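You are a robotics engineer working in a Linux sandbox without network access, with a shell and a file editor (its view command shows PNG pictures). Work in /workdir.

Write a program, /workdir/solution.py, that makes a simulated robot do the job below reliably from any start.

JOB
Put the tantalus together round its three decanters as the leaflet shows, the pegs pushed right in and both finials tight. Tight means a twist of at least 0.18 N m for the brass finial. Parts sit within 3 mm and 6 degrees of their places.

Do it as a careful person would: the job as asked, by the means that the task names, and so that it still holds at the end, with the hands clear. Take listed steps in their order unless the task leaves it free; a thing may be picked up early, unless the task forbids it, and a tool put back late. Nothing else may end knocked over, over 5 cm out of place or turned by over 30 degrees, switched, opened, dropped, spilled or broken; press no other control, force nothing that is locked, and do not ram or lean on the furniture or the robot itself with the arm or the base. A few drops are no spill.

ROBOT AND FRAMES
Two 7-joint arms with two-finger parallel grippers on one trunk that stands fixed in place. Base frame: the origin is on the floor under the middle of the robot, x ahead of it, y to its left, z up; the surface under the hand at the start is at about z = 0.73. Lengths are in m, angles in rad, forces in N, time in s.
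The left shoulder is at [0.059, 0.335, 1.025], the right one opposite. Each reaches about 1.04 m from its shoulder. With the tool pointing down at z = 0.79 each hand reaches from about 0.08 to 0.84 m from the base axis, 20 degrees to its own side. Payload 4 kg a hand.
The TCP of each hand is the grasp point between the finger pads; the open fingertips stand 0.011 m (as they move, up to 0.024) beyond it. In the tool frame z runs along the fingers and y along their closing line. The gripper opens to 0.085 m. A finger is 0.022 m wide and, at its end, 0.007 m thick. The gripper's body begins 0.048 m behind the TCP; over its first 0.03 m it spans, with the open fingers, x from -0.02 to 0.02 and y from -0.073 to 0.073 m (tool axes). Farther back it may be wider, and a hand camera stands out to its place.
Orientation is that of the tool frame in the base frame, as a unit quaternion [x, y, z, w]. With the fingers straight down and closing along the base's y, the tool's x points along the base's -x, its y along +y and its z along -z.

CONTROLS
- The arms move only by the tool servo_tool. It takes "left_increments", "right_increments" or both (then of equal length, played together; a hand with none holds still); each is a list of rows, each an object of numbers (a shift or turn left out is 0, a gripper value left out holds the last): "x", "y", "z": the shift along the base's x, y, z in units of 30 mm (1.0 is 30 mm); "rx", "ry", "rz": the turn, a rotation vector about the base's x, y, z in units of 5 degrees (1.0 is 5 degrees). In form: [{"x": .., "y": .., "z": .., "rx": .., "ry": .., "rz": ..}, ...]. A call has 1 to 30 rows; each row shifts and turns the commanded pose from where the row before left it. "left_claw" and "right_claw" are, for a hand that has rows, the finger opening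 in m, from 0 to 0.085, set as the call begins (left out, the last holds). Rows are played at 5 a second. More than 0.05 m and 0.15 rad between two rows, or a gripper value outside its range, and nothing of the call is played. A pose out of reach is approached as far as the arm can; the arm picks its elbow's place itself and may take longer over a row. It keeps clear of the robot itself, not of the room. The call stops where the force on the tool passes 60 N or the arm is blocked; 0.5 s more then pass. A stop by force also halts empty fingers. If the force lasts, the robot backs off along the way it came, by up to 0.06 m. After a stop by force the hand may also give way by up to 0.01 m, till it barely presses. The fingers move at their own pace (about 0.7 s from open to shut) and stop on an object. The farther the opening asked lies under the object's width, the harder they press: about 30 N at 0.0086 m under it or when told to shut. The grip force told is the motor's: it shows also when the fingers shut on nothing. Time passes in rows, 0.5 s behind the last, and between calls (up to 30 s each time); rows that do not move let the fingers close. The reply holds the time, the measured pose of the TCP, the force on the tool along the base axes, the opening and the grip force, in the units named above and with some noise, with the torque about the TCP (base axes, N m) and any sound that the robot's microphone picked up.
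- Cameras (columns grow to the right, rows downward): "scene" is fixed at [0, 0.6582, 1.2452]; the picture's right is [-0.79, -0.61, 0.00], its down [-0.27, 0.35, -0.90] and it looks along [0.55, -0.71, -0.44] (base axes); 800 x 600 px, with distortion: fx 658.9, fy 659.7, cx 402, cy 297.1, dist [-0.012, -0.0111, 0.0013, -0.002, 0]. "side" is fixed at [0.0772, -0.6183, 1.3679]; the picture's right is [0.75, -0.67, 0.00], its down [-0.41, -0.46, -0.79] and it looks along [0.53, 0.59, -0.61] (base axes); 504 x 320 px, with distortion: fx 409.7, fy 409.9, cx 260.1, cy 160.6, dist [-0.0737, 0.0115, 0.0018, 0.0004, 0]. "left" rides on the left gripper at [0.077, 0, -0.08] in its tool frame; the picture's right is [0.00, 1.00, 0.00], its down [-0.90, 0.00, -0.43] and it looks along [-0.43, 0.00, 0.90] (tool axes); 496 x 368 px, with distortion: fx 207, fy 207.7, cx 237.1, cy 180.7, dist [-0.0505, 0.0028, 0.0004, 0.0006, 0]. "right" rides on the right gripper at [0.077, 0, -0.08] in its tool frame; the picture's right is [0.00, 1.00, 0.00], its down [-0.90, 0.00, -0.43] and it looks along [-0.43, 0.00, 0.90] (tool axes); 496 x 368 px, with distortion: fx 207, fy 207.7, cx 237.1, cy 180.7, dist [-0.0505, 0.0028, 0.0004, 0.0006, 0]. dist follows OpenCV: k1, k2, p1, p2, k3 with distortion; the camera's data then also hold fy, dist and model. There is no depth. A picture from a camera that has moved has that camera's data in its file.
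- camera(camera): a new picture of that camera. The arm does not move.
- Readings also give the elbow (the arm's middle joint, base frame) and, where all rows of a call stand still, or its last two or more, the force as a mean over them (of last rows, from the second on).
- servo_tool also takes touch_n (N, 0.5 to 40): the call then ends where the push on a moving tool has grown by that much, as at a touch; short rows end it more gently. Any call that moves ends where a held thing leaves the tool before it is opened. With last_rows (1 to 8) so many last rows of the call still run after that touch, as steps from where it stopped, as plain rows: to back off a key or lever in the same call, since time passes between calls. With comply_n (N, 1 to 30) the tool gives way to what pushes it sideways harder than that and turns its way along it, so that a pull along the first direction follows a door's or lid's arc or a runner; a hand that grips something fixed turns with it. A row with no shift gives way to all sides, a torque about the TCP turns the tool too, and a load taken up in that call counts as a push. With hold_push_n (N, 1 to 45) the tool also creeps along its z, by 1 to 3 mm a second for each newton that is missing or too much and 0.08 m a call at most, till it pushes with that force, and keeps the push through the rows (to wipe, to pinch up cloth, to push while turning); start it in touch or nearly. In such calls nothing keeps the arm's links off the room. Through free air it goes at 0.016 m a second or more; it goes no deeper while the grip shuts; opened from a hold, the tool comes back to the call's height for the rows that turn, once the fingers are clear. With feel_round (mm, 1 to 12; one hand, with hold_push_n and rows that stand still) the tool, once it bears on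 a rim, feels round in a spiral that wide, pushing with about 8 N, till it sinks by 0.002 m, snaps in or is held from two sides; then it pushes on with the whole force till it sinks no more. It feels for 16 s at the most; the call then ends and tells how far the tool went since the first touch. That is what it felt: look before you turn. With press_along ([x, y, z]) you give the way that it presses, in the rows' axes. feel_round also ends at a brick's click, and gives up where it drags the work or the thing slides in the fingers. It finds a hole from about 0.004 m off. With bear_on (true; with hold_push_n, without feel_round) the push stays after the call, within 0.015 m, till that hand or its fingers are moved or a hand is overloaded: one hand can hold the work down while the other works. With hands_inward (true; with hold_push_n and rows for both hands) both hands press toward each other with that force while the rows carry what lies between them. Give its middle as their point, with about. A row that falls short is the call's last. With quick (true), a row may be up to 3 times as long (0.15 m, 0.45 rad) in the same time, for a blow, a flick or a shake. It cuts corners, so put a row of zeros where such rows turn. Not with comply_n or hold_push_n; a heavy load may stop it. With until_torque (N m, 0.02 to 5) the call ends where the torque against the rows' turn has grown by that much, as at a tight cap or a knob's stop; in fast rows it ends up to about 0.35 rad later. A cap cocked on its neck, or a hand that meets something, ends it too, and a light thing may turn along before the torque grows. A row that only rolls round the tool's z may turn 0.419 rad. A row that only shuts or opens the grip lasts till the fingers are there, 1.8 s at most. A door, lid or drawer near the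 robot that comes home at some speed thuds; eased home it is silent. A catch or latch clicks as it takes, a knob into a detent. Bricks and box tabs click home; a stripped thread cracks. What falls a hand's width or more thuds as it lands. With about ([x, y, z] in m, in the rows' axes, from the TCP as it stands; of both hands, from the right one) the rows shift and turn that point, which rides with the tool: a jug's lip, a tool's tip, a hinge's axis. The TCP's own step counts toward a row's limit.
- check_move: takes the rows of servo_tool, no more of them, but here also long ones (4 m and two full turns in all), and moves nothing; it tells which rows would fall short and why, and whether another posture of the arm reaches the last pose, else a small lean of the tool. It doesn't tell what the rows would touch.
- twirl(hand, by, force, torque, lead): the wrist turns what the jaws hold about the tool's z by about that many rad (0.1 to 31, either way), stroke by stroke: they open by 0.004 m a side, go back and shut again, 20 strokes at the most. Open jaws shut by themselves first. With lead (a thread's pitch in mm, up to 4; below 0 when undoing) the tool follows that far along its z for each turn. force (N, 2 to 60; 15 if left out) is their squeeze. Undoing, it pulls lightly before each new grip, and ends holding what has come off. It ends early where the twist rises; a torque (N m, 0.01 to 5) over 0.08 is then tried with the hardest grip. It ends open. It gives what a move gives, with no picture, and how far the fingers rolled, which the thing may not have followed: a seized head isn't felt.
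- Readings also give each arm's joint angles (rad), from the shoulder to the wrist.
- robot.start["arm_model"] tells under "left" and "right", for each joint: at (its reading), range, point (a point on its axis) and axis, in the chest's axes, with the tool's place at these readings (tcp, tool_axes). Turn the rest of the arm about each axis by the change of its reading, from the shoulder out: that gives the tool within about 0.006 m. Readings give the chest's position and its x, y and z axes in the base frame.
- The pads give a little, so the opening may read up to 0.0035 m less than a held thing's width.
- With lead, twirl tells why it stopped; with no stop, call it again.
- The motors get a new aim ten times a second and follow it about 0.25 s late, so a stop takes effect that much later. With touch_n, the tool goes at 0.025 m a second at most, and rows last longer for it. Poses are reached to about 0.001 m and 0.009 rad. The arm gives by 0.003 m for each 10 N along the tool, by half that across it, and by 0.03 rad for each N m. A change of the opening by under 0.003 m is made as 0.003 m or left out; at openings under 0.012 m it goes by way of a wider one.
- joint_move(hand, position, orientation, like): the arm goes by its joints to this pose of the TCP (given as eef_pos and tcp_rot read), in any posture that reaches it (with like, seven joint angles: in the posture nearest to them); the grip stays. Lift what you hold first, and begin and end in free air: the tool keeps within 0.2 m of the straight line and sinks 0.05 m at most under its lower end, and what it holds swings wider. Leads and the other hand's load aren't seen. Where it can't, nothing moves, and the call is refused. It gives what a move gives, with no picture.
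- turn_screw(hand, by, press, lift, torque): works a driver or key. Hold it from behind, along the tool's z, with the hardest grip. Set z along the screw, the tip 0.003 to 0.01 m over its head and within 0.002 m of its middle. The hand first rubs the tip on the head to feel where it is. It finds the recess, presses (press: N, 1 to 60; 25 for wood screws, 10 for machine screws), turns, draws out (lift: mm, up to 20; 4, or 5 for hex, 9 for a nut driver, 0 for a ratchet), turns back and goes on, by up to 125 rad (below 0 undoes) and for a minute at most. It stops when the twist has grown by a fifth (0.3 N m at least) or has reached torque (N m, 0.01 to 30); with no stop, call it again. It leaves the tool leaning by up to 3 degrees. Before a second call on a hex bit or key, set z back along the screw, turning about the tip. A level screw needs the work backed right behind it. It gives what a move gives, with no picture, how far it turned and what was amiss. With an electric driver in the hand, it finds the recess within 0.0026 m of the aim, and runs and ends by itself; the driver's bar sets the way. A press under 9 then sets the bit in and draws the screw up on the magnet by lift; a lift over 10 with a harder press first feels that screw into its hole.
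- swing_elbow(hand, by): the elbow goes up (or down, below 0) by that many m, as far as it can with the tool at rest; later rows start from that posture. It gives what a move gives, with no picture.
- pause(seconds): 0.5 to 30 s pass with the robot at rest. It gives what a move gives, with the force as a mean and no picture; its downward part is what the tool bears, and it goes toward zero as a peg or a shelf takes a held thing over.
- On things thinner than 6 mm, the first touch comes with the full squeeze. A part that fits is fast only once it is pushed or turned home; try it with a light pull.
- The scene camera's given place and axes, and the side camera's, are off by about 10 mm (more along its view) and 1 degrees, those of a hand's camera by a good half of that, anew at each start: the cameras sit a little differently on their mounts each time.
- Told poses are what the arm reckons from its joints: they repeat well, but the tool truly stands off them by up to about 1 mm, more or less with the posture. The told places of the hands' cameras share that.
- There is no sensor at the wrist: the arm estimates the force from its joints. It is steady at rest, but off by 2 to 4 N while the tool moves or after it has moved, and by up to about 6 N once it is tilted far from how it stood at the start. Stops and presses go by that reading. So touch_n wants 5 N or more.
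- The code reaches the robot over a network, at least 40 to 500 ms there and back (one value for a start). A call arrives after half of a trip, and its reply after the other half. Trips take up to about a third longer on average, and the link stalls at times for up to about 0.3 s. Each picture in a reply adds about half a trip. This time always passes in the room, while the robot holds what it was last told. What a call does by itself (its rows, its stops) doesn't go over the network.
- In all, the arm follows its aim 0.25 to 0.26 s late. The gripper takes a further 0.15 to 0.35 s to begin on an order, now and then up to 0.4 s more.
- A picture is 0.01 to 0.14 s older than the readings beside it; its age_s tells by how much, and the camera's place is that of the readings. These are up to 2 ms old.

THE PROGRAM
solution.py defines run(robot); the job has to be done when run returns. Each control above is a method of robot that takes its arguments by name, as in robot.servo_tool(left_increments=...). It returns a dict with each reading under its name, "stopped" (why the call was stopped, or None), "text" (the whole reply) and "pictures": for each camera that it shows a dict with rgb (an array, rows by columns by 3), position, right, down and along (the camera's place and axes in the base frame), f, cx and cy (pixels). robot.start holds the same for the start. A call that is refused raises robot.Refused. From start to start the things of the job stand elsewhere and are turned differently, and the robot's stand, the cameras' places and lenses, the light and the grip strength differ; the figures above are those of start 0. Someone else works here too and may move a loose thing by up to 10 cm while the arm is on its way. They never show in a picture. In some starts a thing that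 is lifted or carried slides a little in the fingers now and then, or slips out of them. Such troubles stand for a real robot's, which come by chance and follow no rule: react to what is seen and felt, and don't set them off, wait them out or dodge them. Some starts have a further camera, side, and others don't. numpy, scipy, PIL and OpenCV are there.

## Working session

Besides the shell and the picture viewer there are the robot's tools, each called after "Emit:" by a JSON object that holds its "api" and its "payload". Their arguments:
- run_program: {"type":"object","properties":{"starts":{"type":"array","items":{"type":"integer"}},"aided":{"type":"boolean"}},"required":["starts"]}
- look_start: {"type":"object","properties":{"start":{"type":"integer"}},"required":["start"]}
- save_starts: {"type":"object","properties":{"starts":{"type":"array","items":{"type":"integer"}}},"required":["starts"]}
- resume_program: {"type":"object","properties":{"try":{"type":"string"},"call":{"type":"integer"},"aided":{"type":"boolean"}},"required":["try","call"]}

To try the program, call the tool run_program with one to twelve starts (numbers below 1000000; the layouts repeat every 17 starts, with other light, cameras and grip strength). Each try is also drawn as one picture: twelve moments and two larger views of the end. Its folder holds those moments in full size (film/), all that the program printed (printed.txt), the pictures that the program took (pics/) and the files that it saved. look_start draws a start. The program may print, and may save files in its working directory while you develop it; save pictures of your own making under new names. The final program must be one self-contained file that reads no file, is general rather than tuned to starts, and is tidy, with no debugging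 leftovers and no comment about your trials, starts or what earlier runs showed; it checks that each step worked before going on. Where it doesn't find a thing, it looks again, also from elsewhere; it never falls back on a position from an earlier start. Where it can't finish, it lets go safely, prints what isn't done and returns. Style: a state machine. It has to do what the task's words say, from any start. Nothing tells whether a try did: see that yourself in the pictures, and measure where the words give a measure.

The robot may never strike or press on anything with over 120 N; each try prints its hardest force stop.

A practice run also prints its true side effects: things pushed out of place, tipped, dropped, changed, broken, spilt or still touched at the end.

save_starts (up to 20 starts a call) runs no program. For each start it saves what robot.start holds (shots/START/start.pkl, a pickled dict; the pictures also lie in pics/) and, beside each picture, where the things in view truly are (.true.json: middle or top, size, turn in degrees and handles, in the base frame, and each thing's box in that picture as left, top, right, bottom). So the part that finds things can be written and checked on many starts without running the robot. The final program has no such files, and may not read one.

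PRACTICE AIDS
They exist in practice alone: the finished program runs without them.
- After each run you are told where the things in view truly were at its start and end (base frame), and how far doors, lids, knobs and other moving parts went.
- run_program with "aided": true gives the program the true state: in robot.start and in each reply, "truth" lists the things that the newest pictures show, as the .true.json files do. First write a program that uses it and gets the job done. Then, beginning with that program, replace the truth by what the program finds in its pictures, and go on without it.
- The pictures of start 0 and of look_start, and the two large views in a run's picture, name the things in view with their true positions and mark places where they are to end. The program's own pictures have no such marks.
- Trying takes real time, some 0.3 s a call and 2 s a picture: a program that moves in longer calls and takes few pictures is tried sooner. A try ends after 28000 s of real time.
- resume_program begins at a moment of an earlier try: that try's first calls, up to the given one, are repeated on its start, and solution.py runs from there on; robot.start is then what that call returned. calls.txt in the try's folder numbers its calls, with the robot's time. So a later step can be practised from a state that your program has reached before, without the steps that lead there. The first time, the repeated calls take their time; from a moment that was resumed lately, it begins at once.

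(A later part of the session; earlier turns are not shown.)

```bash
cd /workdir && cat src/c_search.py src/d_paths.py src/f_robot.py
```

```text
# ---------------------------------------------------------------- finding the parts

def table_light(views):
    """The colour of the lit table top, which fills most of the space ahead of the robot."""
    points = grid(np.arange(0.5, 0.7, 0.01), np.arange(-0.5, 0.2, 0.01), [TABLE])
    found = []
    for view in views:
        pixels = view.project(points)
        found.append(view.sample(view.light, pixels[None])[0][view.shows(points, pixels)])
    found = np.vstack(found)
    return np.median(found[found[:, 1] > np.median(found[:, 1])], axis=0)


class Volume:
    """Cells over the table, each with how far the views agree that it shows each colour."""

    CORNER, CELL = np.array([0.1, -0.9, TABLE]), np.array([5, 5, 8]) * MM
    COUNT = (220, 300, 19)

    def __init__(self, views):
        floor = self.CORNER + self.CELL * grid(*map(np.arange, self.COUNT[:2]), [0])
        self.floor = floor.reshape(*self.COUNT[:2], 3)
        self.cells = np.zeros((len(COLOURS), *self.COUNT), np.float16)
        for k in range(self.COUNT[2]):
            layer = self.floor + Z * k * self.CELL[2]
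            total = sum(view.sample(view.colours, view.project(layer), cv2.INTER_NEAREST) / np.float32(255)
                        for view in views)
            self.cells[..., k] = np.moveaxis(total[..., :-1] / (total[..., -1:] + 0.3), -1, 0)

    def table_top(self):
        """The corners of the table top, as far as it was seen."""
        bare = (self.cells[COLOURS.index("table"), :, :, 0] > 0.6).astype(np.uint8)
        bare = cv2.morphologyEx(bare, cv2.MORPH_OPEN, np.ones((5, 5)))
        _, labels, stats, _ = cv2.connectedComponentsWithStats(cv2.dilate(bare, np.ones((9, 9))))
        if len(stats) < 2:
            raise Setback("the table is not in view")
        top = (labels == 1 + stats[1:, 4].argmax()) & (bare > 0)
        return cv2.convexHull(self.floor[top][:, :2].astype(np.float32))[:, 0]

    def take_out(self, part):
        """Empty the cells that a known part accounts for."""
        near = np.nonzero(norm(self.floor[..., :2] - part.centre[:2], axis=-1) < norm(part.shape.half) + 0.01)
        points = self.floor[near][:, None] + np.outer(np.arange(self.COUNT[2]) * self.CELL[2], Z)
        free = part.shape.distance(apply(inv(part.pose), points)) > 4 * MM
        colour = self.cells[COLOURS.index(part.colour)]
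        colour[near] = colour[near] * free

    def candidates(self, part, ground):
        """Poses in which the part fills cells of its colour and leaves those round it empty.

        ground tells for places (n, 3) at what height a thing would lie, NaN where it can't.
        """
        cells = self.cells[COLOURS.index(part.colour)].astype(np.float32)
        strides = np.array(cells.strides) // cells.itemsize
        reach = 2 * int(part.shape.half.min() / self.CELL[0] + 1) + 1
        if part.shape is LEAFLET:
            places = np.argwhere(cells[..., 12] > 0.15)
        else:
            places = np.argwhere(cv2.dilate(cells[..., :5].max(-1), np.ones((reach, reach))) > 0.25)
        heights = ground(self.floor[tuple(places.T)])
        places, heights = places[heights >= 0], heights[heights >= 0]
        starts = np.c_[places, np.round(heights / self.CELL[2])].astype(int) @ strides
        found = []
        for number, rest in enumerate(part.shape.rests):
            inside, around = (apply(rest, points) for points in part.shape.probes(part.colour))
            inside, around = (p[(p[:, 2] > -3 * MM) & (p[:, 2] < 0.14)] for p in (inside, around))
            length = norm(inside[:, :2], axis=1).max()
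            count = 1 if part.shape.round and abs(rest[2, 2]) > 0.99 else int(np.clip(length / 2 / MM, 16, 90))
            for heading in turn(np.outer(np.arange(count) * 2 * np.pi / count, Z)):
                a, b = (np.round(apply(heading, p) / self.CELL).astype(int) @ strides for p in (inside, around))

                def scores(which, every):
                    filled, spilt = (cells.take(starts[which, None] + o[::every], mode="clip") for o in (a, b))
                    return filled.mean(1) - spilt.mean(1)

                best = np.argsort(-scores(slice(None), 7))[:150]
                for score, k in sorted(zip(scores(best, 1), best), reverse=True)[:20]:
                    place = self.floor[tuple(places[k])] + Z * heights[k]
                    found.append((score, number, place, heading @ rest))
        chosen = []
        for score, number, place, way in sorted(found, key=lambda entry: -entry[0])[:400]:
            if score > 0.1 and not any(n == number and norm(p - place) < 0.03 and w[:, 2] @ way[:, 2] > 0
                                       for _, n, p, w in chosen):
                chosen.append((score, number, place, way))
        return [(score, shift(place) @ way) for score, _, place, way in chosen[:5]
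                if score > 0.7 * chosen[0][0]]


def agreement(part, pose, views, others):
    """How much of what the views show of a part, taken to be at a pose, has its colour."""
    points = apply(pose, part.shape.probes(part.colour)[0])
    total = np.zeros(len(COLOURS) + 1)
    for view in views:
        pixels = view.project(points)
        seen = view.shows(points, pixels, others)
        total += view.sample(view.colours, pixels[None], cv2.INTER_NEAREST)[0][seen].sum(0) / 255
    return total[COLOURS.index(part.colour)] / (total[-1] + 2)


def lying(shape, pose):
    """A pose turned about the part's axis so that its y is level, where that changes nothing."""
    if not shape.round:
        return pose
    level = np.cross(Z, pose[:3, 2]) if abs(pose[2, 2]) < 0.99 else Y - pose[:3, 2] * pose[1, 2]
    result = pose.copy()
    result[:3, :2] = np.c_[np.cross(unit(level), pose[:3, 2]), unit(level)]
    return result


def at_rest(shape, pose):
    """The nearest pose in which the shape rests on the table."""
    pose = lying(shape, pose)
    rests = [rest @ spin for rest in shape.rests for spin in (UPRIGHT, turn(Z * np.pi))]
    rest = max(rests, key=lambda T: T[2, :3] @ pose[2, :3])
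    level = pose[:3, :3] @ rest[:3, :3].T
    heading = np.arctan2(level[1, 0] - level[0, 1], level[0, 0] + level[1, 1])
    return shift([*apply(pose, shape.middle)[0, :2], TABLE]) @ turn(Z * heading) @ rest


ORDER = ("green", "red", "blue")
PROPPED = doubt((15, 15, 4, 4, 4, 8))


class World:
    """What is known of the table and of the things on it."""

    def __init__(self):
        self.plinth, self.bar = Part("plinth", PLINTH, "wood"), Part("bar", BAR, "wood")
        self.posts = [Part("post", POST, "wood") for _ in range(2)]
        self.pegs = [Part("peg", PEG, "brass") for _ in range(2)]
        self.finials = [Part("finial", FINIAL, "brass") for _ in range(2)]
        self.decanters = [Part(f"{colour} decanter", DECANTER, colour) for colour in ORDER]
        self.stoppers = [Part(f"{colour} stopper", STOPPER, colour) for colour in ORDER]
        self.fixtures = [Part("leaflet", LEAFLET, "paper"), Part("rack", RACK, "seam"),
                         Part("peg rest", PEG_REST, "seam")]
        self.pieces = [self.bar, *self.posts, *self.decanters, *self.stoppers, *self.finials, *self.pegs]
        self.parts = [self.plinth, *self.fixtures, *self.pieces]
        self.table = None

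    def around(self, *left_out):
        """The things whose place is known, but for some."""
        return [part for part in self.parts if part.sure and part not in left_out]

    def inside_table(self, points):
        """How far points lie within the rim of the table top."""
        along = unit(np.roll(self.table, -1, 0) - self.table)
        offsets = points[..., None, :2] - self.table
        return (along[:, 0] * offsets[..., 1] - along[:, 1] * offsets[..., 0]).min(-1)

    def ground(self, places):
        """The height over the table at which a thing would lie at places, or -1 for nowhere."""
        heights = np.where(self.inside_table(places) > -15 * MM, 0.0, -1)
        for part in self.around():
            over = part.shape.distance(apply(inv(part.pose), places + 5 * MM * Z)) < 0
            flat = part.shape in (PLINTH, RACK, PEG_REST)
            heights[over] = part.shape.high[2] if flat else -1
        return heights

    def put(self, part, pose):
        """Note a part's pose; what is fitted to the plinth goes with it."""
        for rider in self.pieces if part is self.plinth else ():
            if rider.slot:
                rider.pose = pose @ inv(part.pose) @ rider.pose
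        part.pose, part.sure = pose, True

    def best_views(self, part, views, count=5):
        """The views that show the most of a part."""
        points, others = apply(part.pose, part.shape.probes(part.colour)[0][::4]), self.around(part)
        return sorted(views, key=lambda view: -view.shows(points, view.project(points), others).mean()
                      / norm(view.pose[:3, 3] - part.centre))[:count]

    def refit(self, part, views, reach=8, firmness=None, mounts=()):
        """Fit a part from its present pose on; gives the pose and how well it matches, up to 1."""
        others = self.around(part)
        resting = firmness is None and abs(between(at_rest(part.shape, part.pose), part.pose)[2]) < MM
        firmness = ON_TABLE if resting else PROPPED if firmness is None else firmness
        fit = fit_edges(views, {part: firmness}, others, reach, mounts)[0]
        pose = at_rest(part.shape, fit.pose) if resting else lying(part.shape, fit.pose)
        return pose, np.sqrt(fit.share * agreement(part, pose, views, others))

    def search(self, wanted, views, volume):
        """Look for parts all over the table; those that are found become sure."""
        for part in self.around():
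            volume.take_out(part)
        for part in wanted:
            last, found = part.pose, []
            for score, part.pose in volume.candidates(part, self.ground):
                pose, quality = self.refit(part, self.best_views(part, views))
                found.append((quality * score ** 0.5, quality, pose))
            part.pose = last
            DEBUG(part, found)
            _, quality, pose = max(found, key=lambda entry: entry[0], default=(0, 0, None))
            if quality > 0.3:
                self.put(part, pose)
                volume.take_out(part)


# ---------------------------------------------------------------- reach and paths

SHOULDER, UPPER_ARM, FOREARM, WRIST = np.array([0.06, 0.335, 1.025]), 0.4208, 0.3143, 0.3095
BERTH = 20 * MM


def posture(hand, tools):
    """For tool poses: the wrist's distance and bearing from the shoulder, its bend and twist."""
    span = tools[..., :3, 3] - WRIST * tools[..., :3, 2] - SHOULDER * (1, OUTWARD[hand], 1)
    length, along = norm(span, axis=-1, keepdims=True), unit(span)
    up = Z + 0.2 * OUTWARD[hand] * Y
    up = unit(up - along * (along @ up)[..., None])
    cos = np.clip((FOREARM ** 2 + length ** 2 - UPPER_ARM ** 2) / (2 * FOREARM * length), -1, 1)
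    forearm = along * cos - up * np.sqrt(1 - cos ** 2)
    x, y, z = np.einsum("...ij,...i->j...", tools[..., :3, :3], forearm)
    return (length[..., 0], np.arctan2(span[..., 1], span[..., 0]),
            np.arccos(z.clip(-1, 1)), np.arctan2(-y, -x) % (2 * np.pi))


def to_poses(states):
    """Tool poses for states: a place, a lean about two axes and a heading."""
    lean = states[..., 3:] * (1, 1, 0)
    return shift(states[..., :3]) @ turn(states[..., 5:] * Z) @ turn(lean) @ DOWN


def wound(angle, near):
    """An angle with the whole turns added that bring it nearest to another."""
    return angle + 2 * np.pi * np.round((near - angle) / (2 * np.pi))


def to_states(hand, tools, twist=None):
    """The states of tool poses, with the heading wound as the wrist is, or would be."""
    up = -tools[..., :3, 2]
    lean = unit(np.cross(Z, up)) * np.arccos(up[..., 2:].clip(-1, 1))
    level = turn(-lean) @ tools @ DOWN
    _, bearing, _, likely = posture(hand, tools)
    heading = wound(np.arctan2(level[..., 1, 0], level[..., 0, 0]),
                    bearing + (likely if twist is None else twist))
    lean = np.einsum("...ij,...i->...j", level[..., :3, :3], lean)
    return np.concatenate([tools[..., :3, 3], lean[..., :2], heading[..., None]], -1)


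def leeway(hand, states):
    """How well the arm reaches states: 1 is with ease, below 0 not at all."""
    length, bearing, bend, twist = posture(hand, to_poses(states))
    twist = wound(twist, states[..., 5] - bearing)
    return np.minimum(1, np.min([(0.728 - length) / 0.06, (length - 0.29) / 0.06,
                                 (1.98 - bend) / 0.2, (bend - 0.4) / 0.3,
                                 (168 * DEG - abs(twist - np.pi)) / (20 * DEG)], axis=0))


def gaps(spheres, tools, obstacles, table=True):
    """For each tool pose, the least gap between the spheres it carries and what is around."""
    centres = apply(tools, spheres[:, :3])
    radii = np.broadcast_to(spheres[:, 3], centres.shape[:-1])
    least = np.minimum(centres[..., 2] - TABLE - radii if table else np.inf * (radii + 1), 0.05)
    for part in obstacles:
        local = apply(inv(part.pose), centres) - part.shape.middle
        near = (np.abs(local) - part.shape.half).max(-1) - radii < least.min(-1, keepdims=True)
        if near.any():
            gap = part.shape.distance(local[near] + part.shape.middle) - radii[near]
            least[near] = np.minimum(least[near], gap)
    return least.min(-1)


def stride(steps):
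    """How far any point of the hand moves, roughly, for differences of states."""
    return norm(steps[..., :3], axis=-1) + 0.15 * norm(steps[..., 3:], axis=-1)


def waypoints(hand, start, goal):
    """States that a path between two states may go by."""
    places = [grid((0.3, 0.42, 0.54), np.arange(-0.45, 0.46, 0.15), (0.9, 1.0, 1.1))]
    for end in (start, goal, (start + goal) / 2):
        inward = unit((SHOULDER * (1, OUTWARD[hand], 1) - end[:3]) * (1, 1, 0))
        offsets = grid((0, 0.08, 0.18), (0, 0.03, 0.07, 0.12, 0.18, 0.25))
        places.append(end[:3] + offsets @ [inward, Z])
        places.append(end[:3] - np.outer((0.04, 0.1), to_poses(end)[:3, 2]))
    turns = [start[3:], goal[3:], start[3:] * Z, goal[3:] * Z, (start[3:] + goal[3:]) / 2]
    turns = np.array(turns)[np.unique(np.round(np.array(turns) * 8), axis=0, return_index=True)[1]]
    return np.array([np.r_[place, way] for place in np.vstack(places) for way in turns])


def find_path(hand, start, goal, spheres, obstacles):
    """The states at the corners of a quick, clear path between two states, or None."""
    ends = np.array([start, goal])
    end_gaps = gaps(spheres, to_poses(ends), obstacles)
    least_leeway = min(leeway(hand, start) - 0.02, 0)

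    def allowed(states):
        wanted = (end_gaps - 1.5 * MM + 0.2 * stride(states[:, None] - ends)).min(1).clip(max=BERTH)
        fine = leeway(hand, states) >= least_leeway
        if fine.any():
            fine[fine] = gaps(spheres, to_poses(states[fine]), obstacles) >= wanted[fine]
        return fine

    def joined(a, b):
        states = np.linspace(a, b, int(stride(b - a) / (12 * MM)) + 3)
        return allowed(states[2::5]).all() and allowed(states).all()

    if joined(*ends):
        return ends
    if not allowed(ends[1:]).all():
        return None
    nodes = waypoints(hand, *ends)
    nodes = np.vstack([ends, nodes[allowed(nodes)]])
    steps = nodes[:, None] - nodes
    costs = np.hypot(norm(steps[..., :3], axis=-1), 0.25 * norm(steps[..., 3:], axis=-1)) + 0.1
    np.fill_diagonal(costs, 0)
    spent, came_from = {0: 0.0}, {}
    offers = np.full(costs.shape, np.inf)
    offers[0, 2:] = costs[0, 2:] + 1.3 * costs[2:, 1]
    for _ in range(1500):
        i, j = np.unravel_index(offers.argmin(), offers.shape)
        if np.isinf(offers[i, j]):
            break
        offers[i, j] = np.inf
        if joined(nodes[i], nodes[j]):
            spent[j], came_from[j] = spent[i] + costs[i, j], i
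            offers[j] = spent[j] + costs[j] + 1.3 * costs[:, 1]
            offers[:, list(spent)] = np.inf
            if j == 1:
                path = [1]
                while path[0]:
                    path.insert(0, came_from[path[0]])
                return nodes[path]
    return None


# ---------------------------------------------------------------- the robot

ROW_UNITS = np.repeat((30 * MM, 5 * DEG), 3)
OPEN = 0.085


def to_rows(poses):
    steps = (between(a, b) / ROW_UNITS for a, b in zip(poses, poses[1:]))
    return [dict(zip(("x", "y", "z", "rx", "ry", "rz"), map(float, step))) for step in steps]


def straight(start, goal, step):
    """Poses along the straight way to a goal, at most a step apart."""
    motion = between(start, goal)
    count = int(max(norm(motion[:3]) / step, norm(motion[3:]) / min(0.12, 6 * step))) + 1
    return [moved(start, motion * (k + 1) / count) for k in range(count)]


class Arm:
    """One arm: its last readings, its camera and the part that it holds."""

    def __init__(self, hand, start):
        self.hand = hand
        self.load = self.grip = None
        self.read(start)
        self.mount = np.eye(4)
        self.camera_in_tool = inv(self.pose) @ camera_pose(start["pictures"][hand])

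    def read(self, reply):
        self.pose = shift(reply[self.hand + "_eef_pos"])
        self.pose[:3, :3] = Rotation.from_quat(reply[self.hand + "_tcp_rot"]).as_matrix()
        self.twist = np.pi - OUTWARD[self.hand] * reply[self.hand + "_joint angles"][6]
        self.width = reply[self.hand + "_width"]
        self.force = np.array(reply.get(self.hand + "_mean force", reply[self.hand + "_force"]))
        if self.load:
            self.load.pose = self.pose @ inv(self.grip)

    @property
    def state(self):
        return to_states(self.hand, self.pose, self.twist)

    def spheres(self, opening=None):
        """What moves with the tool: the hand, also at a new opening, and its load."""
        spheres = [hand_spheres(width) for width in (self.width, opening) if width is not None]
        if self.load:
            spheres.append(self.load.shape.spheres(self.grip))
        return np.vstack(spheres)


class Rig:
    """Both arms, moved along lists of tool poses."""

    def __init__(self, robot):
        self.robot = robot
        self.arms = {hand: Arm(hand, robot.start) for hand in HANDS}

    def other(self, arm):
        return self.arms[HANDS[1 - HANDS.index(arm.hand)]]

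    def call(self, control, **arguments):
        """Use a control and take its readings in; gives the reply."""
        try:
            reply = getattr(self.robot, control)(**arguments)
        except self.robot.Refused as refusal:
            raise Setback(f"{control} was refused: {refusal}") from refusal
        for arm in self.arms.values():
            arm.read(reply)
        for arm in self.arms.values():
            if arm.load and ("left the tool" in (reply["stopped"] or "") or arm.width < 4 * MM):
                lost, arm.load = arm.load, None
                lost.sure = False
                raise Setback(f"the {lost.name} slipped out of the fingers")
        return reply

    def play(self, paths, claw=None, still=2, **options):
        """Move arms through equally long lists of poses; tells whether a touch ended the move."""
        rows = {arm: to_rows([arm.pose, *poses]) + [{"x": 0.0}] * still for arm, poses in paths.items()}
        for first in range(0, max(map(len, rows.values())), 30):
            for arm in rows:
                options[arm.hand + "_increments"] = rows[arm][first:first + 30]
                if claw is not None:
                    options[arm.hand + "_claw"] = float(np.clip(claw, 0, OPEN))
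            stopped = self.call("servo_tool", **options)["stopped"]
            if stopped and "as much as was asked" in stopped:
                return True
            if stopped:
                raise Setback(stopped)
        return False

    def slide(self, arm, goal, step=15 * MM, **options):
        """Go straight to a tool pose; tells whether a touch ended the move."""
        return self.play({arm: straight(arm.pose, goal, step)}, **options)

    def settle(self, arm, goal, within=0.4 * MM):
        """Go to a near tool pose in free air, correcting for what the joints fall short by."""
        for _ in range(4):
            if stride(between(arm.pose, goal) * (1, 1, 1, 0.4, 0.4, 0.4)) < 1.5 * within:
                break
            self.slide(arm, goal)

    def set_claw(self, arm, opening):
        self.play({arm: []}, claw=opening, still=5)

    def can_follow(self, arm, path):
        """Whether the robot itself finds that the arm gets along a path of states."""
        states = [np.linspace(a, b, 30 // (len(path) - 1) + 1)[1:] for a, b in zip(path, path[1:])]
        rows = to_rows([arm.pose, *to_poses(np.vstack(states))])
        try:
            reply = self.robot.check_move(**{arm.hand + "_increments": rows})
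        except self.robot.Refused:
            return False
        return not any("would fall short" in key for key in reply)

    def follow(self, arm, path, claw=None):
        """Travel along a path of states, easing into each corner."""
        step = (30 if arm.load else 42) * MM
        poses = []
        for a, b in zip(path, path[1:]):
            count = int(max(norm(b[:3] - a[:3]) / step, norm(b[3:] - a[3:]) / 0.135)) + 1
            shares = np.r_[0.5:count, count, count] / count
            poses += list(to_poses(a + np.outer(shares, b - a)))
        self.play({arm: poses}, claw=claw, still=1)
        if stride(between(arm.pose, poses[-1])) > 6 * MM:
            self.slide(arm, poses[-1])
        if stride(between(arm.pose, poses[-1])) > 6 * MM:
            raise Setback(f"the {arm.hand} arm fell short of its goal")

    def look(self, arm):
        picture = self.robot.camera(camera=arm.hand)["pictures"][arm.hand]
        arm.pose = camera_pose(picture) @ inv(arm.camera_in_tool)
        if arm.load:
            arm.load.pose = arm.pose @ inv(arm.grip)
        return View(picture, arm.mount, arm.pose, arm.width)
```

```bash
cd /workdir && cat dev/util.py dev/t10.py dev/survey1.py dev/t11.py; cat dev/base.py
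```

```text
import sys,os,pickle,json,glob,time
sys.path.insert(0,'/workdir/dev')
os.system('python3 /workdir/dev/build.py')
from sol import *
from mont import mont
np.set_printoptions(suppress=True,precision=2,linewidth=200)
def load(run): return pickle.load(open(glob.glob(f'/workdir/runs/{run}*/shots.pkl')[0],'rb'))
def toolof(r,h,pre=''):
    T=shift(r[pre+h+'_eef_pos']); T[:3,:3]=Rotation.from_quat(r[pre+h+'_tcp_rot']).as_matrix(); return T
def oldview(s,mount):
    h=s['cam']; C=shift(s['position']); C[:3,:3]=np.c_[s['right'],s['down'],s['along']]
    v=View(s,mount,C@inv(CAMT),s.get('r_'+h+'_width',0.085)); v.truth=s.get('truth'); return v
CAMT=shift((0.077,0,-0.08)); CAMT[:3,:3]=np.c_[Y,unit(np.array([-0.9023,0,-0.431])),unit(np.array([-0.431,0,0.9023]))]
def canvas(v,sc=2,gam=0.8,mask=False):
    im=(((v.rgb/255.)**gam)*255).astype(np.uint8)[...,::-1].copy()
    if mask: im[...,0][v.open==0]=120
    return cv2.resize(im,None,fx=sc,fy=sc,interpolation=cv2.INTER_CUBIC)
def dots(im,px,sc=2,col=(0,255,255)):
    for u in (px+.5)*sc-.5:
        if abs(u).max()<1e4: cv2.circle(im,(int(round(u[0]*8)),int(round(u[1]*8))),6,col,-1,cv2.LINE_AA,3)
def overlay(v,parts,sc=2,mask=False,gam=0.8):
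    im=canvas(v,sc,gam,mask); parts=[p for p in parts if p.pose is not None]
    for p in parts:
        t=Trace(v,p,p.pose,[q for q in parts if q is not p],3)
        if len(t.local):
            o,w=t.match(1.0); ok=(w>0.2)&(abs(o)<0.9)
            dots(im,t.pixels[ok],sc,(0,255,0)); dots(im,t.pixels[~ok],sc,(255,0,255))
    return im
def crop(im,v,P,half,sc):
    c=np.round(v.project(np.array(P)[None])[0]*sc).astype(int); h=int(half*sc)
    im=cv2.copyMakeBorder(im,h,h,h,h,0); c=np.clip(c,0,[im.shape[1]-2*h,im.shape[0]-2*h]); return im[c[1]:c[1]+2*h,c[0]:c[0]+2*h]
SH={'tantalus plinth':(PLINTH,'wood'),'end post':(POST,'wood'),'locking bar':(BAR,'wood'),'brass peg':(PEG,'brass'),'brass finial':(FINIAL,'brass'),'tantalus leaflet':(LEAFLET,'paper')}
for c in ('red','green','blue'): SH[c+' decanter']=(DECANTER,c); SH[c+' stopper']=(STOPPER,c)
def truepart(t):
    """pose from a truth entry (axis direction of lying round things is a guess from yaw)"""
    sh,c=SH[t['name']]; p=Part(t['name'],sh,c); yaw=t['yaw']*DEG; tilt=t.get('tilt',0)*DEG
    if sh is POST and tilt>0.5: R=turn(Z*yaw)@turn(X*np.pi/2)
    elif sh is PEG: R=turn(Z*(yaw-np.pi/2))@turn(Y*tilt)
    elif sh is LEAFLET: R=turn(Z*(yaw+np.pi/2))@turn(Y*36*DEG)
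    elif sh.round: R=turn(Z*(yaw+np.pi/2))@turn(Y*tilt)
    else: R=turn(Z*yaw)
    p.pose=shift(t['centre'])@R@shift(-sh.middle*(1 if sh is not BAR else np.array([1,1,29/27.75]))); return p
M0=moved(np.eye(4),np.array([-2.24,-2.92,7.61,3.44,4.98,0.37])*1e-3)

def fitdims(make,x0,groups,prior=3.0,iters=6):
    """groups: list of (pose, firmness, views, others)"""
    from scipy.spatial import cKDTree
    x=np.array(x0,float); poses=[g[0].copy() for g in groups]; n=len(x)
    for it in range(iters):
        sp=[2.5,2,1.5,1.2,1,1][min(it,5)]; part=Part('p',make(x),'x'); TG=[]
        for gi,(p0,F,views,others) in enumerate(groups):
            for v in views:
                t=Trace(v,part,poses[gi],others,5)
                if len(t.local)<6: continue
                o,w=t.match(sp); TG.append((gi,v,t.pixels+o[:,None]*t.normal,t.normal,w,t.local))
        def res(shape,poses):
            out=[]
            for gi,v,q,nn,w,loc in TG:
                E=shape.edges(apply(inv(poses[gi]),v.pose[:3,3])[0]); k=cKDTree(E[:,:3]).query(loc)[1]
                E=carried(poses[gi],E[k]); px=v.project(E[:,:3]); al=unit(v.project(E[:,:3]+1e-4*E[:,3:6])-px); m=al[:,::-1]*(-1,1); m*=np.sign((m*nn).sum(1))[:,None]
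                out.append(((px-q)*m).sum(1))
            return np.concatenate(out)
        W=np.concatenate([t[4] for t in TG]); r=res(part.shape,poses); J=[]
        for k in range(n):
            e=np.zeros(n); e[k]=0.15; J.append(np.clip((res(make(x+e),poses)-res(make(x-e),poses))/0.3,-3,3))
        for gi in range(len(groups)):
            for k in range(6):
                e=np.zeros(6); e[k]=1e-4 if k<3 else 1e-3; P=list(poses); P[gi]=moved(poses[gi],e); J.append((res(part.shape,P)-r)/e[k])
        J=np.array(J).T; w=W/(1+(r/(0.45*sp))**2)/0.3; H=J.T@(J*w[:,None]); g=J.T@(w*r)
        H[:n,:n]+=np.eye(n)/prior**2; g[:n]+=(x-x0)/prior**2
        for gi,G in enumerate(groups):
            s=slice(n+6*gi,n+6*gi+6); H[s,s]+=G[1]; g[s]+=G[1]@between(G[0],poses[gi])
        d=-np.linalg.solve(H,g); x+=d[:n]
        for gi in range(len(groups)): poses[gi]=moved(poses[gi],d[n+6*gi:n+6*gi+6])
    print('x',np.round(x,1),'sd',np.round(np.sqrt(np.diag(inv(H)))[:n],1),'n',len(r),'inl',round(((abs(r)<0.8)&(W>0.2)).mean(),2))
    for G,P in zip(groups,poses): print('   moved',np.round(between(G[0],P)/np.repeat((MM,DEG),3),1))
    return x,poses
def starttruth(n):
    T={}
    for f in glob.glob(f'/workdir/shots/{n}/pics/*.true.json'):
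        for t in json.load(open(f))['things']: T[(t['name'],tuple(t['centre']))]=t
    return list(T.values())
def tp(s,name,near=None):
    L=[truepart(t) for t in (s.get('truth') or starttruth(0)) if t['name']==name]
    if near is not None: L.sort(key=lambda p:norm(p.centre[:2]-near))
    return L[0]
MD=np.repeat((MM,DEG),3)
def surveyrun(n): return sorted(glob.glob(f'/workdir/runs/01[678]_start{n}'))[-1]
def surveydata(n,calibrated=True):
    S=pickle.load(open(surveyrun(n)+'/shots.pkl','rb'))
    M={h:np.eye(4) for h in HANDS}
    if calibrated: M=pickle.load(open('/workdir/dev/mounts.pkl','rb'))[n]
    V=[]
    for s in S:
        v=View(s,M[s['cam']],camera_pose(s)@inv(s['camt']),s['r_'+s['cam']+'_width']); v.tag=s['tag']; v.hand=s['cam']; V.append(v)
    T={}
    for s in S:
        for t in s['truth']:
            if t['name'] in SH: T[(t['name'],tuple(t['centre']))]=t
    parts=[truepart(t) for t in T.values()]
    pegs=[p.centre for p in parts if p.shape is PEG]; mid=np.mean(pegs,0)*(1,1,0)+Z*TABLE
    for name,sh,off in (('peg rest',PEG_REST,(0.003,0,0)),('rack',RACK,(-0.022,0.215,0))):
        p=Part(name,sh,'pale',False); p.pose=shift(mid+off); parts.append(p)
    return V,M,parts
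def named(parts,name): return [p for p in parts if name in p.name]
def colourviews(V):
    for h in HANDS:
        ref=table_light([v for v in V if v.hand==h and v.tag=='survey'])
        for v in V:
            if v.hand==h: v.sort_colours(ref)
PAL=np.array([(30,70,130),(0,220,255),(0,0,255),(0,255,0),(255,80,0),(255,255,255),(70,70,70),(200,200,0)],float)
def paint(c): return np.clip(c[...,:8].astype(float)@PAL,0,255).astype(np.uint8)
import sol
def poseerr(p,pose,truth):
    L=[q for q in truth if q.shape is p.shape and (q.colour==p.colour or p.colour=='seam')]
    if not L: return 'no truth '+str(apply(pose,p.shape.middle)[0].round(3)),0
    c=apply(pose,p.shape.middle)[0]; q=min(L,key=lambda q:norm(q.centre-c))
    a=np.arccos(np.clip(q.pose[:3,2]@pose[:3,2],-1,1))/DEG
    if not p.shape.round: a=max(a,np.arccos(min(1,abs(q.pose[:3,0]@pose[:3,0])))/DEG)
    return f'{((c-q.centre)/MM).round(1)} {a:.1f}',max(norm(c-q.centre)/MM,a)
from util import *
verbose=len(sys.argv)>1
for n in map(int,sys.argv[1:]) if verbose else range(17):
    V,M,truth=surveydata(n,False); colourviews(V); t=time.time(); out=[]
    def DEBUG(p,found):
        found=sorted(found,key=lambda e:-e[0]); E=[poseerr(p,e[2],truth) for e in found]
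        if verbose or not found or E[0][1]>2.5 or found[0][1]<0.5: print('   ',p.name,*[f'| {e[0]:.2f} q{e[1]:.2f} {x[0]}' for e,x in list(zip(found,E))[:3]])
    sol.DEBUG=DEBUG
    w=World(); W=[v for v in V if v.tag=='survey']; vol=Volume(W); w.table=vol.table_top()
    c=vol.candidates(w.plinth,w.ground); pose=c[0][1]
    w.plinth.pose=pose if pose[0,1]>0 else pose@turn(Z*np.pi)
    for reach,views in ((12,W),(6,V)):
        pose,q=w.refit(w.plinth,views,reach,mounts=list(M.values())); w.put(w.plinth,pose)
    print(n,'table',w.table.min(0),w.table.max(0),'plinth',round(c[0][0],2),round(q,2),poseerr(w.plinth,pose,truth)[0],round(time.time()-t,1))
    w.search(w.parts[1:],V,Volume(V)); print('    t',round(time.time()-t,1))
import pickle
def run(robot):
    rig=Rig(robot); shots=[]
    cam=robot.camera
    class R:
        Refused=robot.Refused; start=robot.start; servo_tool=staticmethod(robot.servo_tool); check_move=staticmethod(robot.check_move)
        @staticmethod
        def camera(camera):
            r=cam(camera=camera); p=dict(r['pictures'][camera]); p['cam']=camera; p['truth']=r.get('truth'); p['r_'+camera+'_width']=rig.arms[camera].width; p['camt']=rig.arms[camera].camera_in_tool; p['read']=rig.arms[camera].pose; shots.append(p); return r
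        @staticmethod
        def servo_tool(**k):
            R.last=robot.servo_tool(**k); return R.last
    rig.robot=R
    def go(h,T,tag=''):
        arm=rig.arms[h]; path=find_path(h,arm.state,to_states(h,T),arm.spheres(),OB)
        if path is None: print(h,tag,'no path',leeway(h,to_states(h,T))); return False
        if not rig.can_follow(arm,path): print(h,tag,'cannot follow'); return False
        try: rig.follow(arm,path)
        except Setback as e: print(h,tag,e); return False
        q=R.last[h+'_joint angles']
        LOG.append((h,T,q,R.last[h+'_elbow'],arm.pose,R.last['time']))
        return True
    OB=[]; LOG=[]
    def P(x,y,z,psi,lean=0): return to_poses(np.array([x,y,z,0,lean*DEG,psi*DEG]))
    truth={}
    for t in robot.start['truth']: truth[t['name']]=t
    pl=np.array(truth['tantalus plinth']['centre'])
    go('right',P(0.3,-0.42,1.05,-70),'park')
    for h in HANDS:
        s=OUTWARD[h]
        for x,y,psi in ((0.45,0.15,10),(0.62,0.22,20),(0.5,0.38,90),(0.55,0.05,90),(0.5,0.18,180),(0.52,0.17,260)):
            if go(h,P(x,s*y,1.02,s*psi),(x,y,psi)): rig.look(rig.arms[h]); shots[-1]['tag']='survey'
        for dx,dy,z,psi,lean in ((-0.03,0,0.9,250,0),(-0.05,0.06,0.9,170,0),(-0.03,0.03,0.9,80,0),(-0.06,0,0.86,0,-30)):
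            if go(h,P(min(pl[0]+dx,0.6),pl[1]+s*dy,z,s*psi,lean),(dx,dy,psi)): rig.look(rig.arms[h]); shots[-1]['tag']='cal'
        go(h,P(0.4,s*0.1,1.0,0),'up')
        go(h,P(0.3,s*0.42,1.05,s*70),'park')
    print('time',R.last['time'])
    pickle.dump(shots,open('shots.pkl','wb')); pickle.dump(LOG,open('log.pkl','wb'))
from util import *
ML,MR=pickle.load(open('mounts.pkl','rb'))[0].values()
ims=[]
S3=load('003'); S5=load('005'); S12=load('012'); G=[]
for s,M in ((S3[19],ML),(S3[20],ML),(S5[0],MR),(S5[1],MR),(S5[2],MR),(S5[3],MR),(S12[3],MR),(S12[4],MR),(S12[5],MR),(S5[5],MR)):
    v=oldview(s,M); L=[truepart(t) for t in (s.get('truth') or starttruth(0)) if t['name']=='brass finial']; p=min(L,key=lambda p:norm(p.centre-v.tool[:3,3]))
    G.append((p.pose,doubt((.5,.5,.3,.15,.15,.5)),[v],[]))
def fin(x):
    z0,r,z1,r2,z2,r3,r4,top,z3=x
    return Shape(turned=[(UPRIGHT,[(0,7),(z0,7)]),(UPRIGHT,[(z0,r),(z1,r),(z2,r2)]),(UPRIGHT,[(z2,r3),(top,r4)])],marks=[ring((0,0,z2),z3)])
x,P=fitdims(fin,[5,12.9,15.5,11,18.5,7.5,2.5,26,8.5],G,1.5)
for g,pose in zip(G,P):
    p=Part('f',fin(x),'b'); p.pose=pose; v=g[2][0]; ims.append(crop(overlay(v,[p],4),v,p.centre,38,4))
mont(ims,5,'../view/a.png')
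import numpy as np, pickle, os, sys, time
from scipy.spatial.transform import Rotation as Rot
def rot(v): return Rot.from_rotvec(v).as_matrix()
DOWN=np.diag([-1.,1,-1])
def Rz(a): return rot([0,0,a])
def Ry(a): return rot([0,a,0])
def Rx(a): return rot([a,0,0])
D=np.pi/180
UP=np.array([0,0,1.])
np.set_printoptions(suppress=True,precision=4,linewidth=200)
KNOWN=('time','stopped','text','truth','pictures','chest position','chest axes')
class B:
    def __init__(s,robot):
        s.r=robot; s.last=robot.start; s.shots=[]; s.v=True
    def pose(s,h):
        return np.array(s.last[h+'_eef_pos']),Rot.from_quat(s.last[h+'_tcp_rot']).as_matrix()
    def rows(s,h,p,R,step=0.045,astep=0.14):
        p0,R0=s.pose(h)
        dp=np.array(p)-p0; dr=Rot.from_matrix(R@R0.T).as_rotvec()
        n=int(max(1,np.ceil(np.linalg.norm(dp)/step),np.ceil(np.linalg.norm(dr)/astep)))
        a=dp/n/0.03; b=dr/n/(5*D)
        return [dict(x=a[0],y=a[1],z=a[2],rx=b[0],ry=b[1],rz=b[2]) for _ in range(n)]
    def note(s,h,tag=''):
        ex={k:v for k,v in s.last.items() if k not in KNOWN and not k.startswith(('left_','right_')) and 'joints allow' not in k}
        print(tag,h[0],'t',s.last['time'],'F',s.last[h+'_force'],'M',s.last[h+'_moment'],'w',s.last[h+'_width'],s.last[h+'_finger_force'],(s.last['stopped'] or '')[:70],{k:v for k,v in ex.items() if not k.startswith('stopped')} or '')
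    def move(s,h,p,R=None,claw=None,step=0.045,astep=0.14,still=0,tag='',**kw):
        if R is None: R=s.pose(h)[1]
        rows=s.rows(h,p,R,step,astep)+[dict(x=0.0)]*still
        while rows:
            a={h+'_increments':[{k:float(v) for k,v in r.items()} for r in rows[:30]]}
            if claw is not None: a[h+'_claw']=claw
            s.last=s.r.servo_tool(**a,**kw); rows=rows[30:]
            if s.last['stopped']: break
        q,Q=s.pose(h); e=Rot.from_matrix(Q@R.T).as_rotvec()/D
        if tag or s.last['stopped'] or np.linalg.norm(q-p)>0.003 or np.linalg.norm(e)>1.5: s.note(h,f'{tag} err {np.round((q-p)*1e3,1)} {np.round(e,2)}')
        return s.last
    def fine(s,h,p,R,tag='',**kw):
        s.move(h,p,R,still=2,**kw)
        for i in range(3):
            q,Q=s.pose(h)
            if np.linalg.norm(q-p)<0.0004 or np.linalg.norm(q-p)>0.003 or np.linalg.norm(s.last[h+'_force'])>6: break
            s.move(h,p,R,still=2)
        q,Q=s.pose(h)
        if tag: print(tag,'fine',i,np.round((q-p)*1e3,1),np.round(Rot.from_matrix(Q@R.T).as_rotvec()/D,2))
    def hold(s,h,n=3,claw=None,tag='',**kw):
        a={h+'_increments':[dict(x=0.0)]*n}
        if claw is not None: a[h+'_claw']=claw
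        s.last=s.r.servo_tool(**a,**kw)
        if tag: s.note(h,tag+' '+str(s.pose(h)[0]))
    def shot(s,c,tag=''):
        r=s.r.camera(camera=c)
        p=dict(r['pictures'][c]); p['cam']=c; p['tag']=tag; p['truth']=r.get('truth')
        for k in s.last:
            if k.startswith(('left_','right_')): p['r_'+k]=s.last[k]
        s.shots.append(p)
        return r
    def truth(s,name,near=None,show=False):
        L=[t for t in s.last['truth'] if t['name']==name]
        if near is not None: L.sort(key=lambda t:np.linalg.norm(np.array(t['centre'][:2])-near[:2]))
        if show: print('   TRUE',[(t['name'],t['centre'],t['yaw'],t['tilt']) for t in (L if near is None else L[:1])])
        return L[0] if L else None
    def save(s,name='shots.pkl'):
        pickle.dump(s.shots,open(name,'wb'))
    def both(s,T,n=3,still=2,**kw):
        a={}
        for h,(p,R) in T.items():
            p0,R0=s.pose(h); d=(np.array(p)-p0)/n/0.03; r=Rot.from_matrix(R@R0.T).as_rotvec()/n/(5*D)
            a[h+'_increments']=[dict(zip(('x','y','z','rx','ry','rz'),map(float,np.r_[d,r])))]*n+[dict(x=0.0)]*still
        s.last=s.r.servo_tool(**a,**kw)
        ex={k:v for k,v in s.last.items() if k not in KNOWN and not k.startswith(('left_','right_')) and 'joints allow' not in k}
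        print(*[f"{h[0]} e{np.round((s.pose(h)[0]-T[h][0])*1e3,1)} F{s.last[h+'_force']}" for h in T],s.last['stopped'] or '',ex or '',end='')
```

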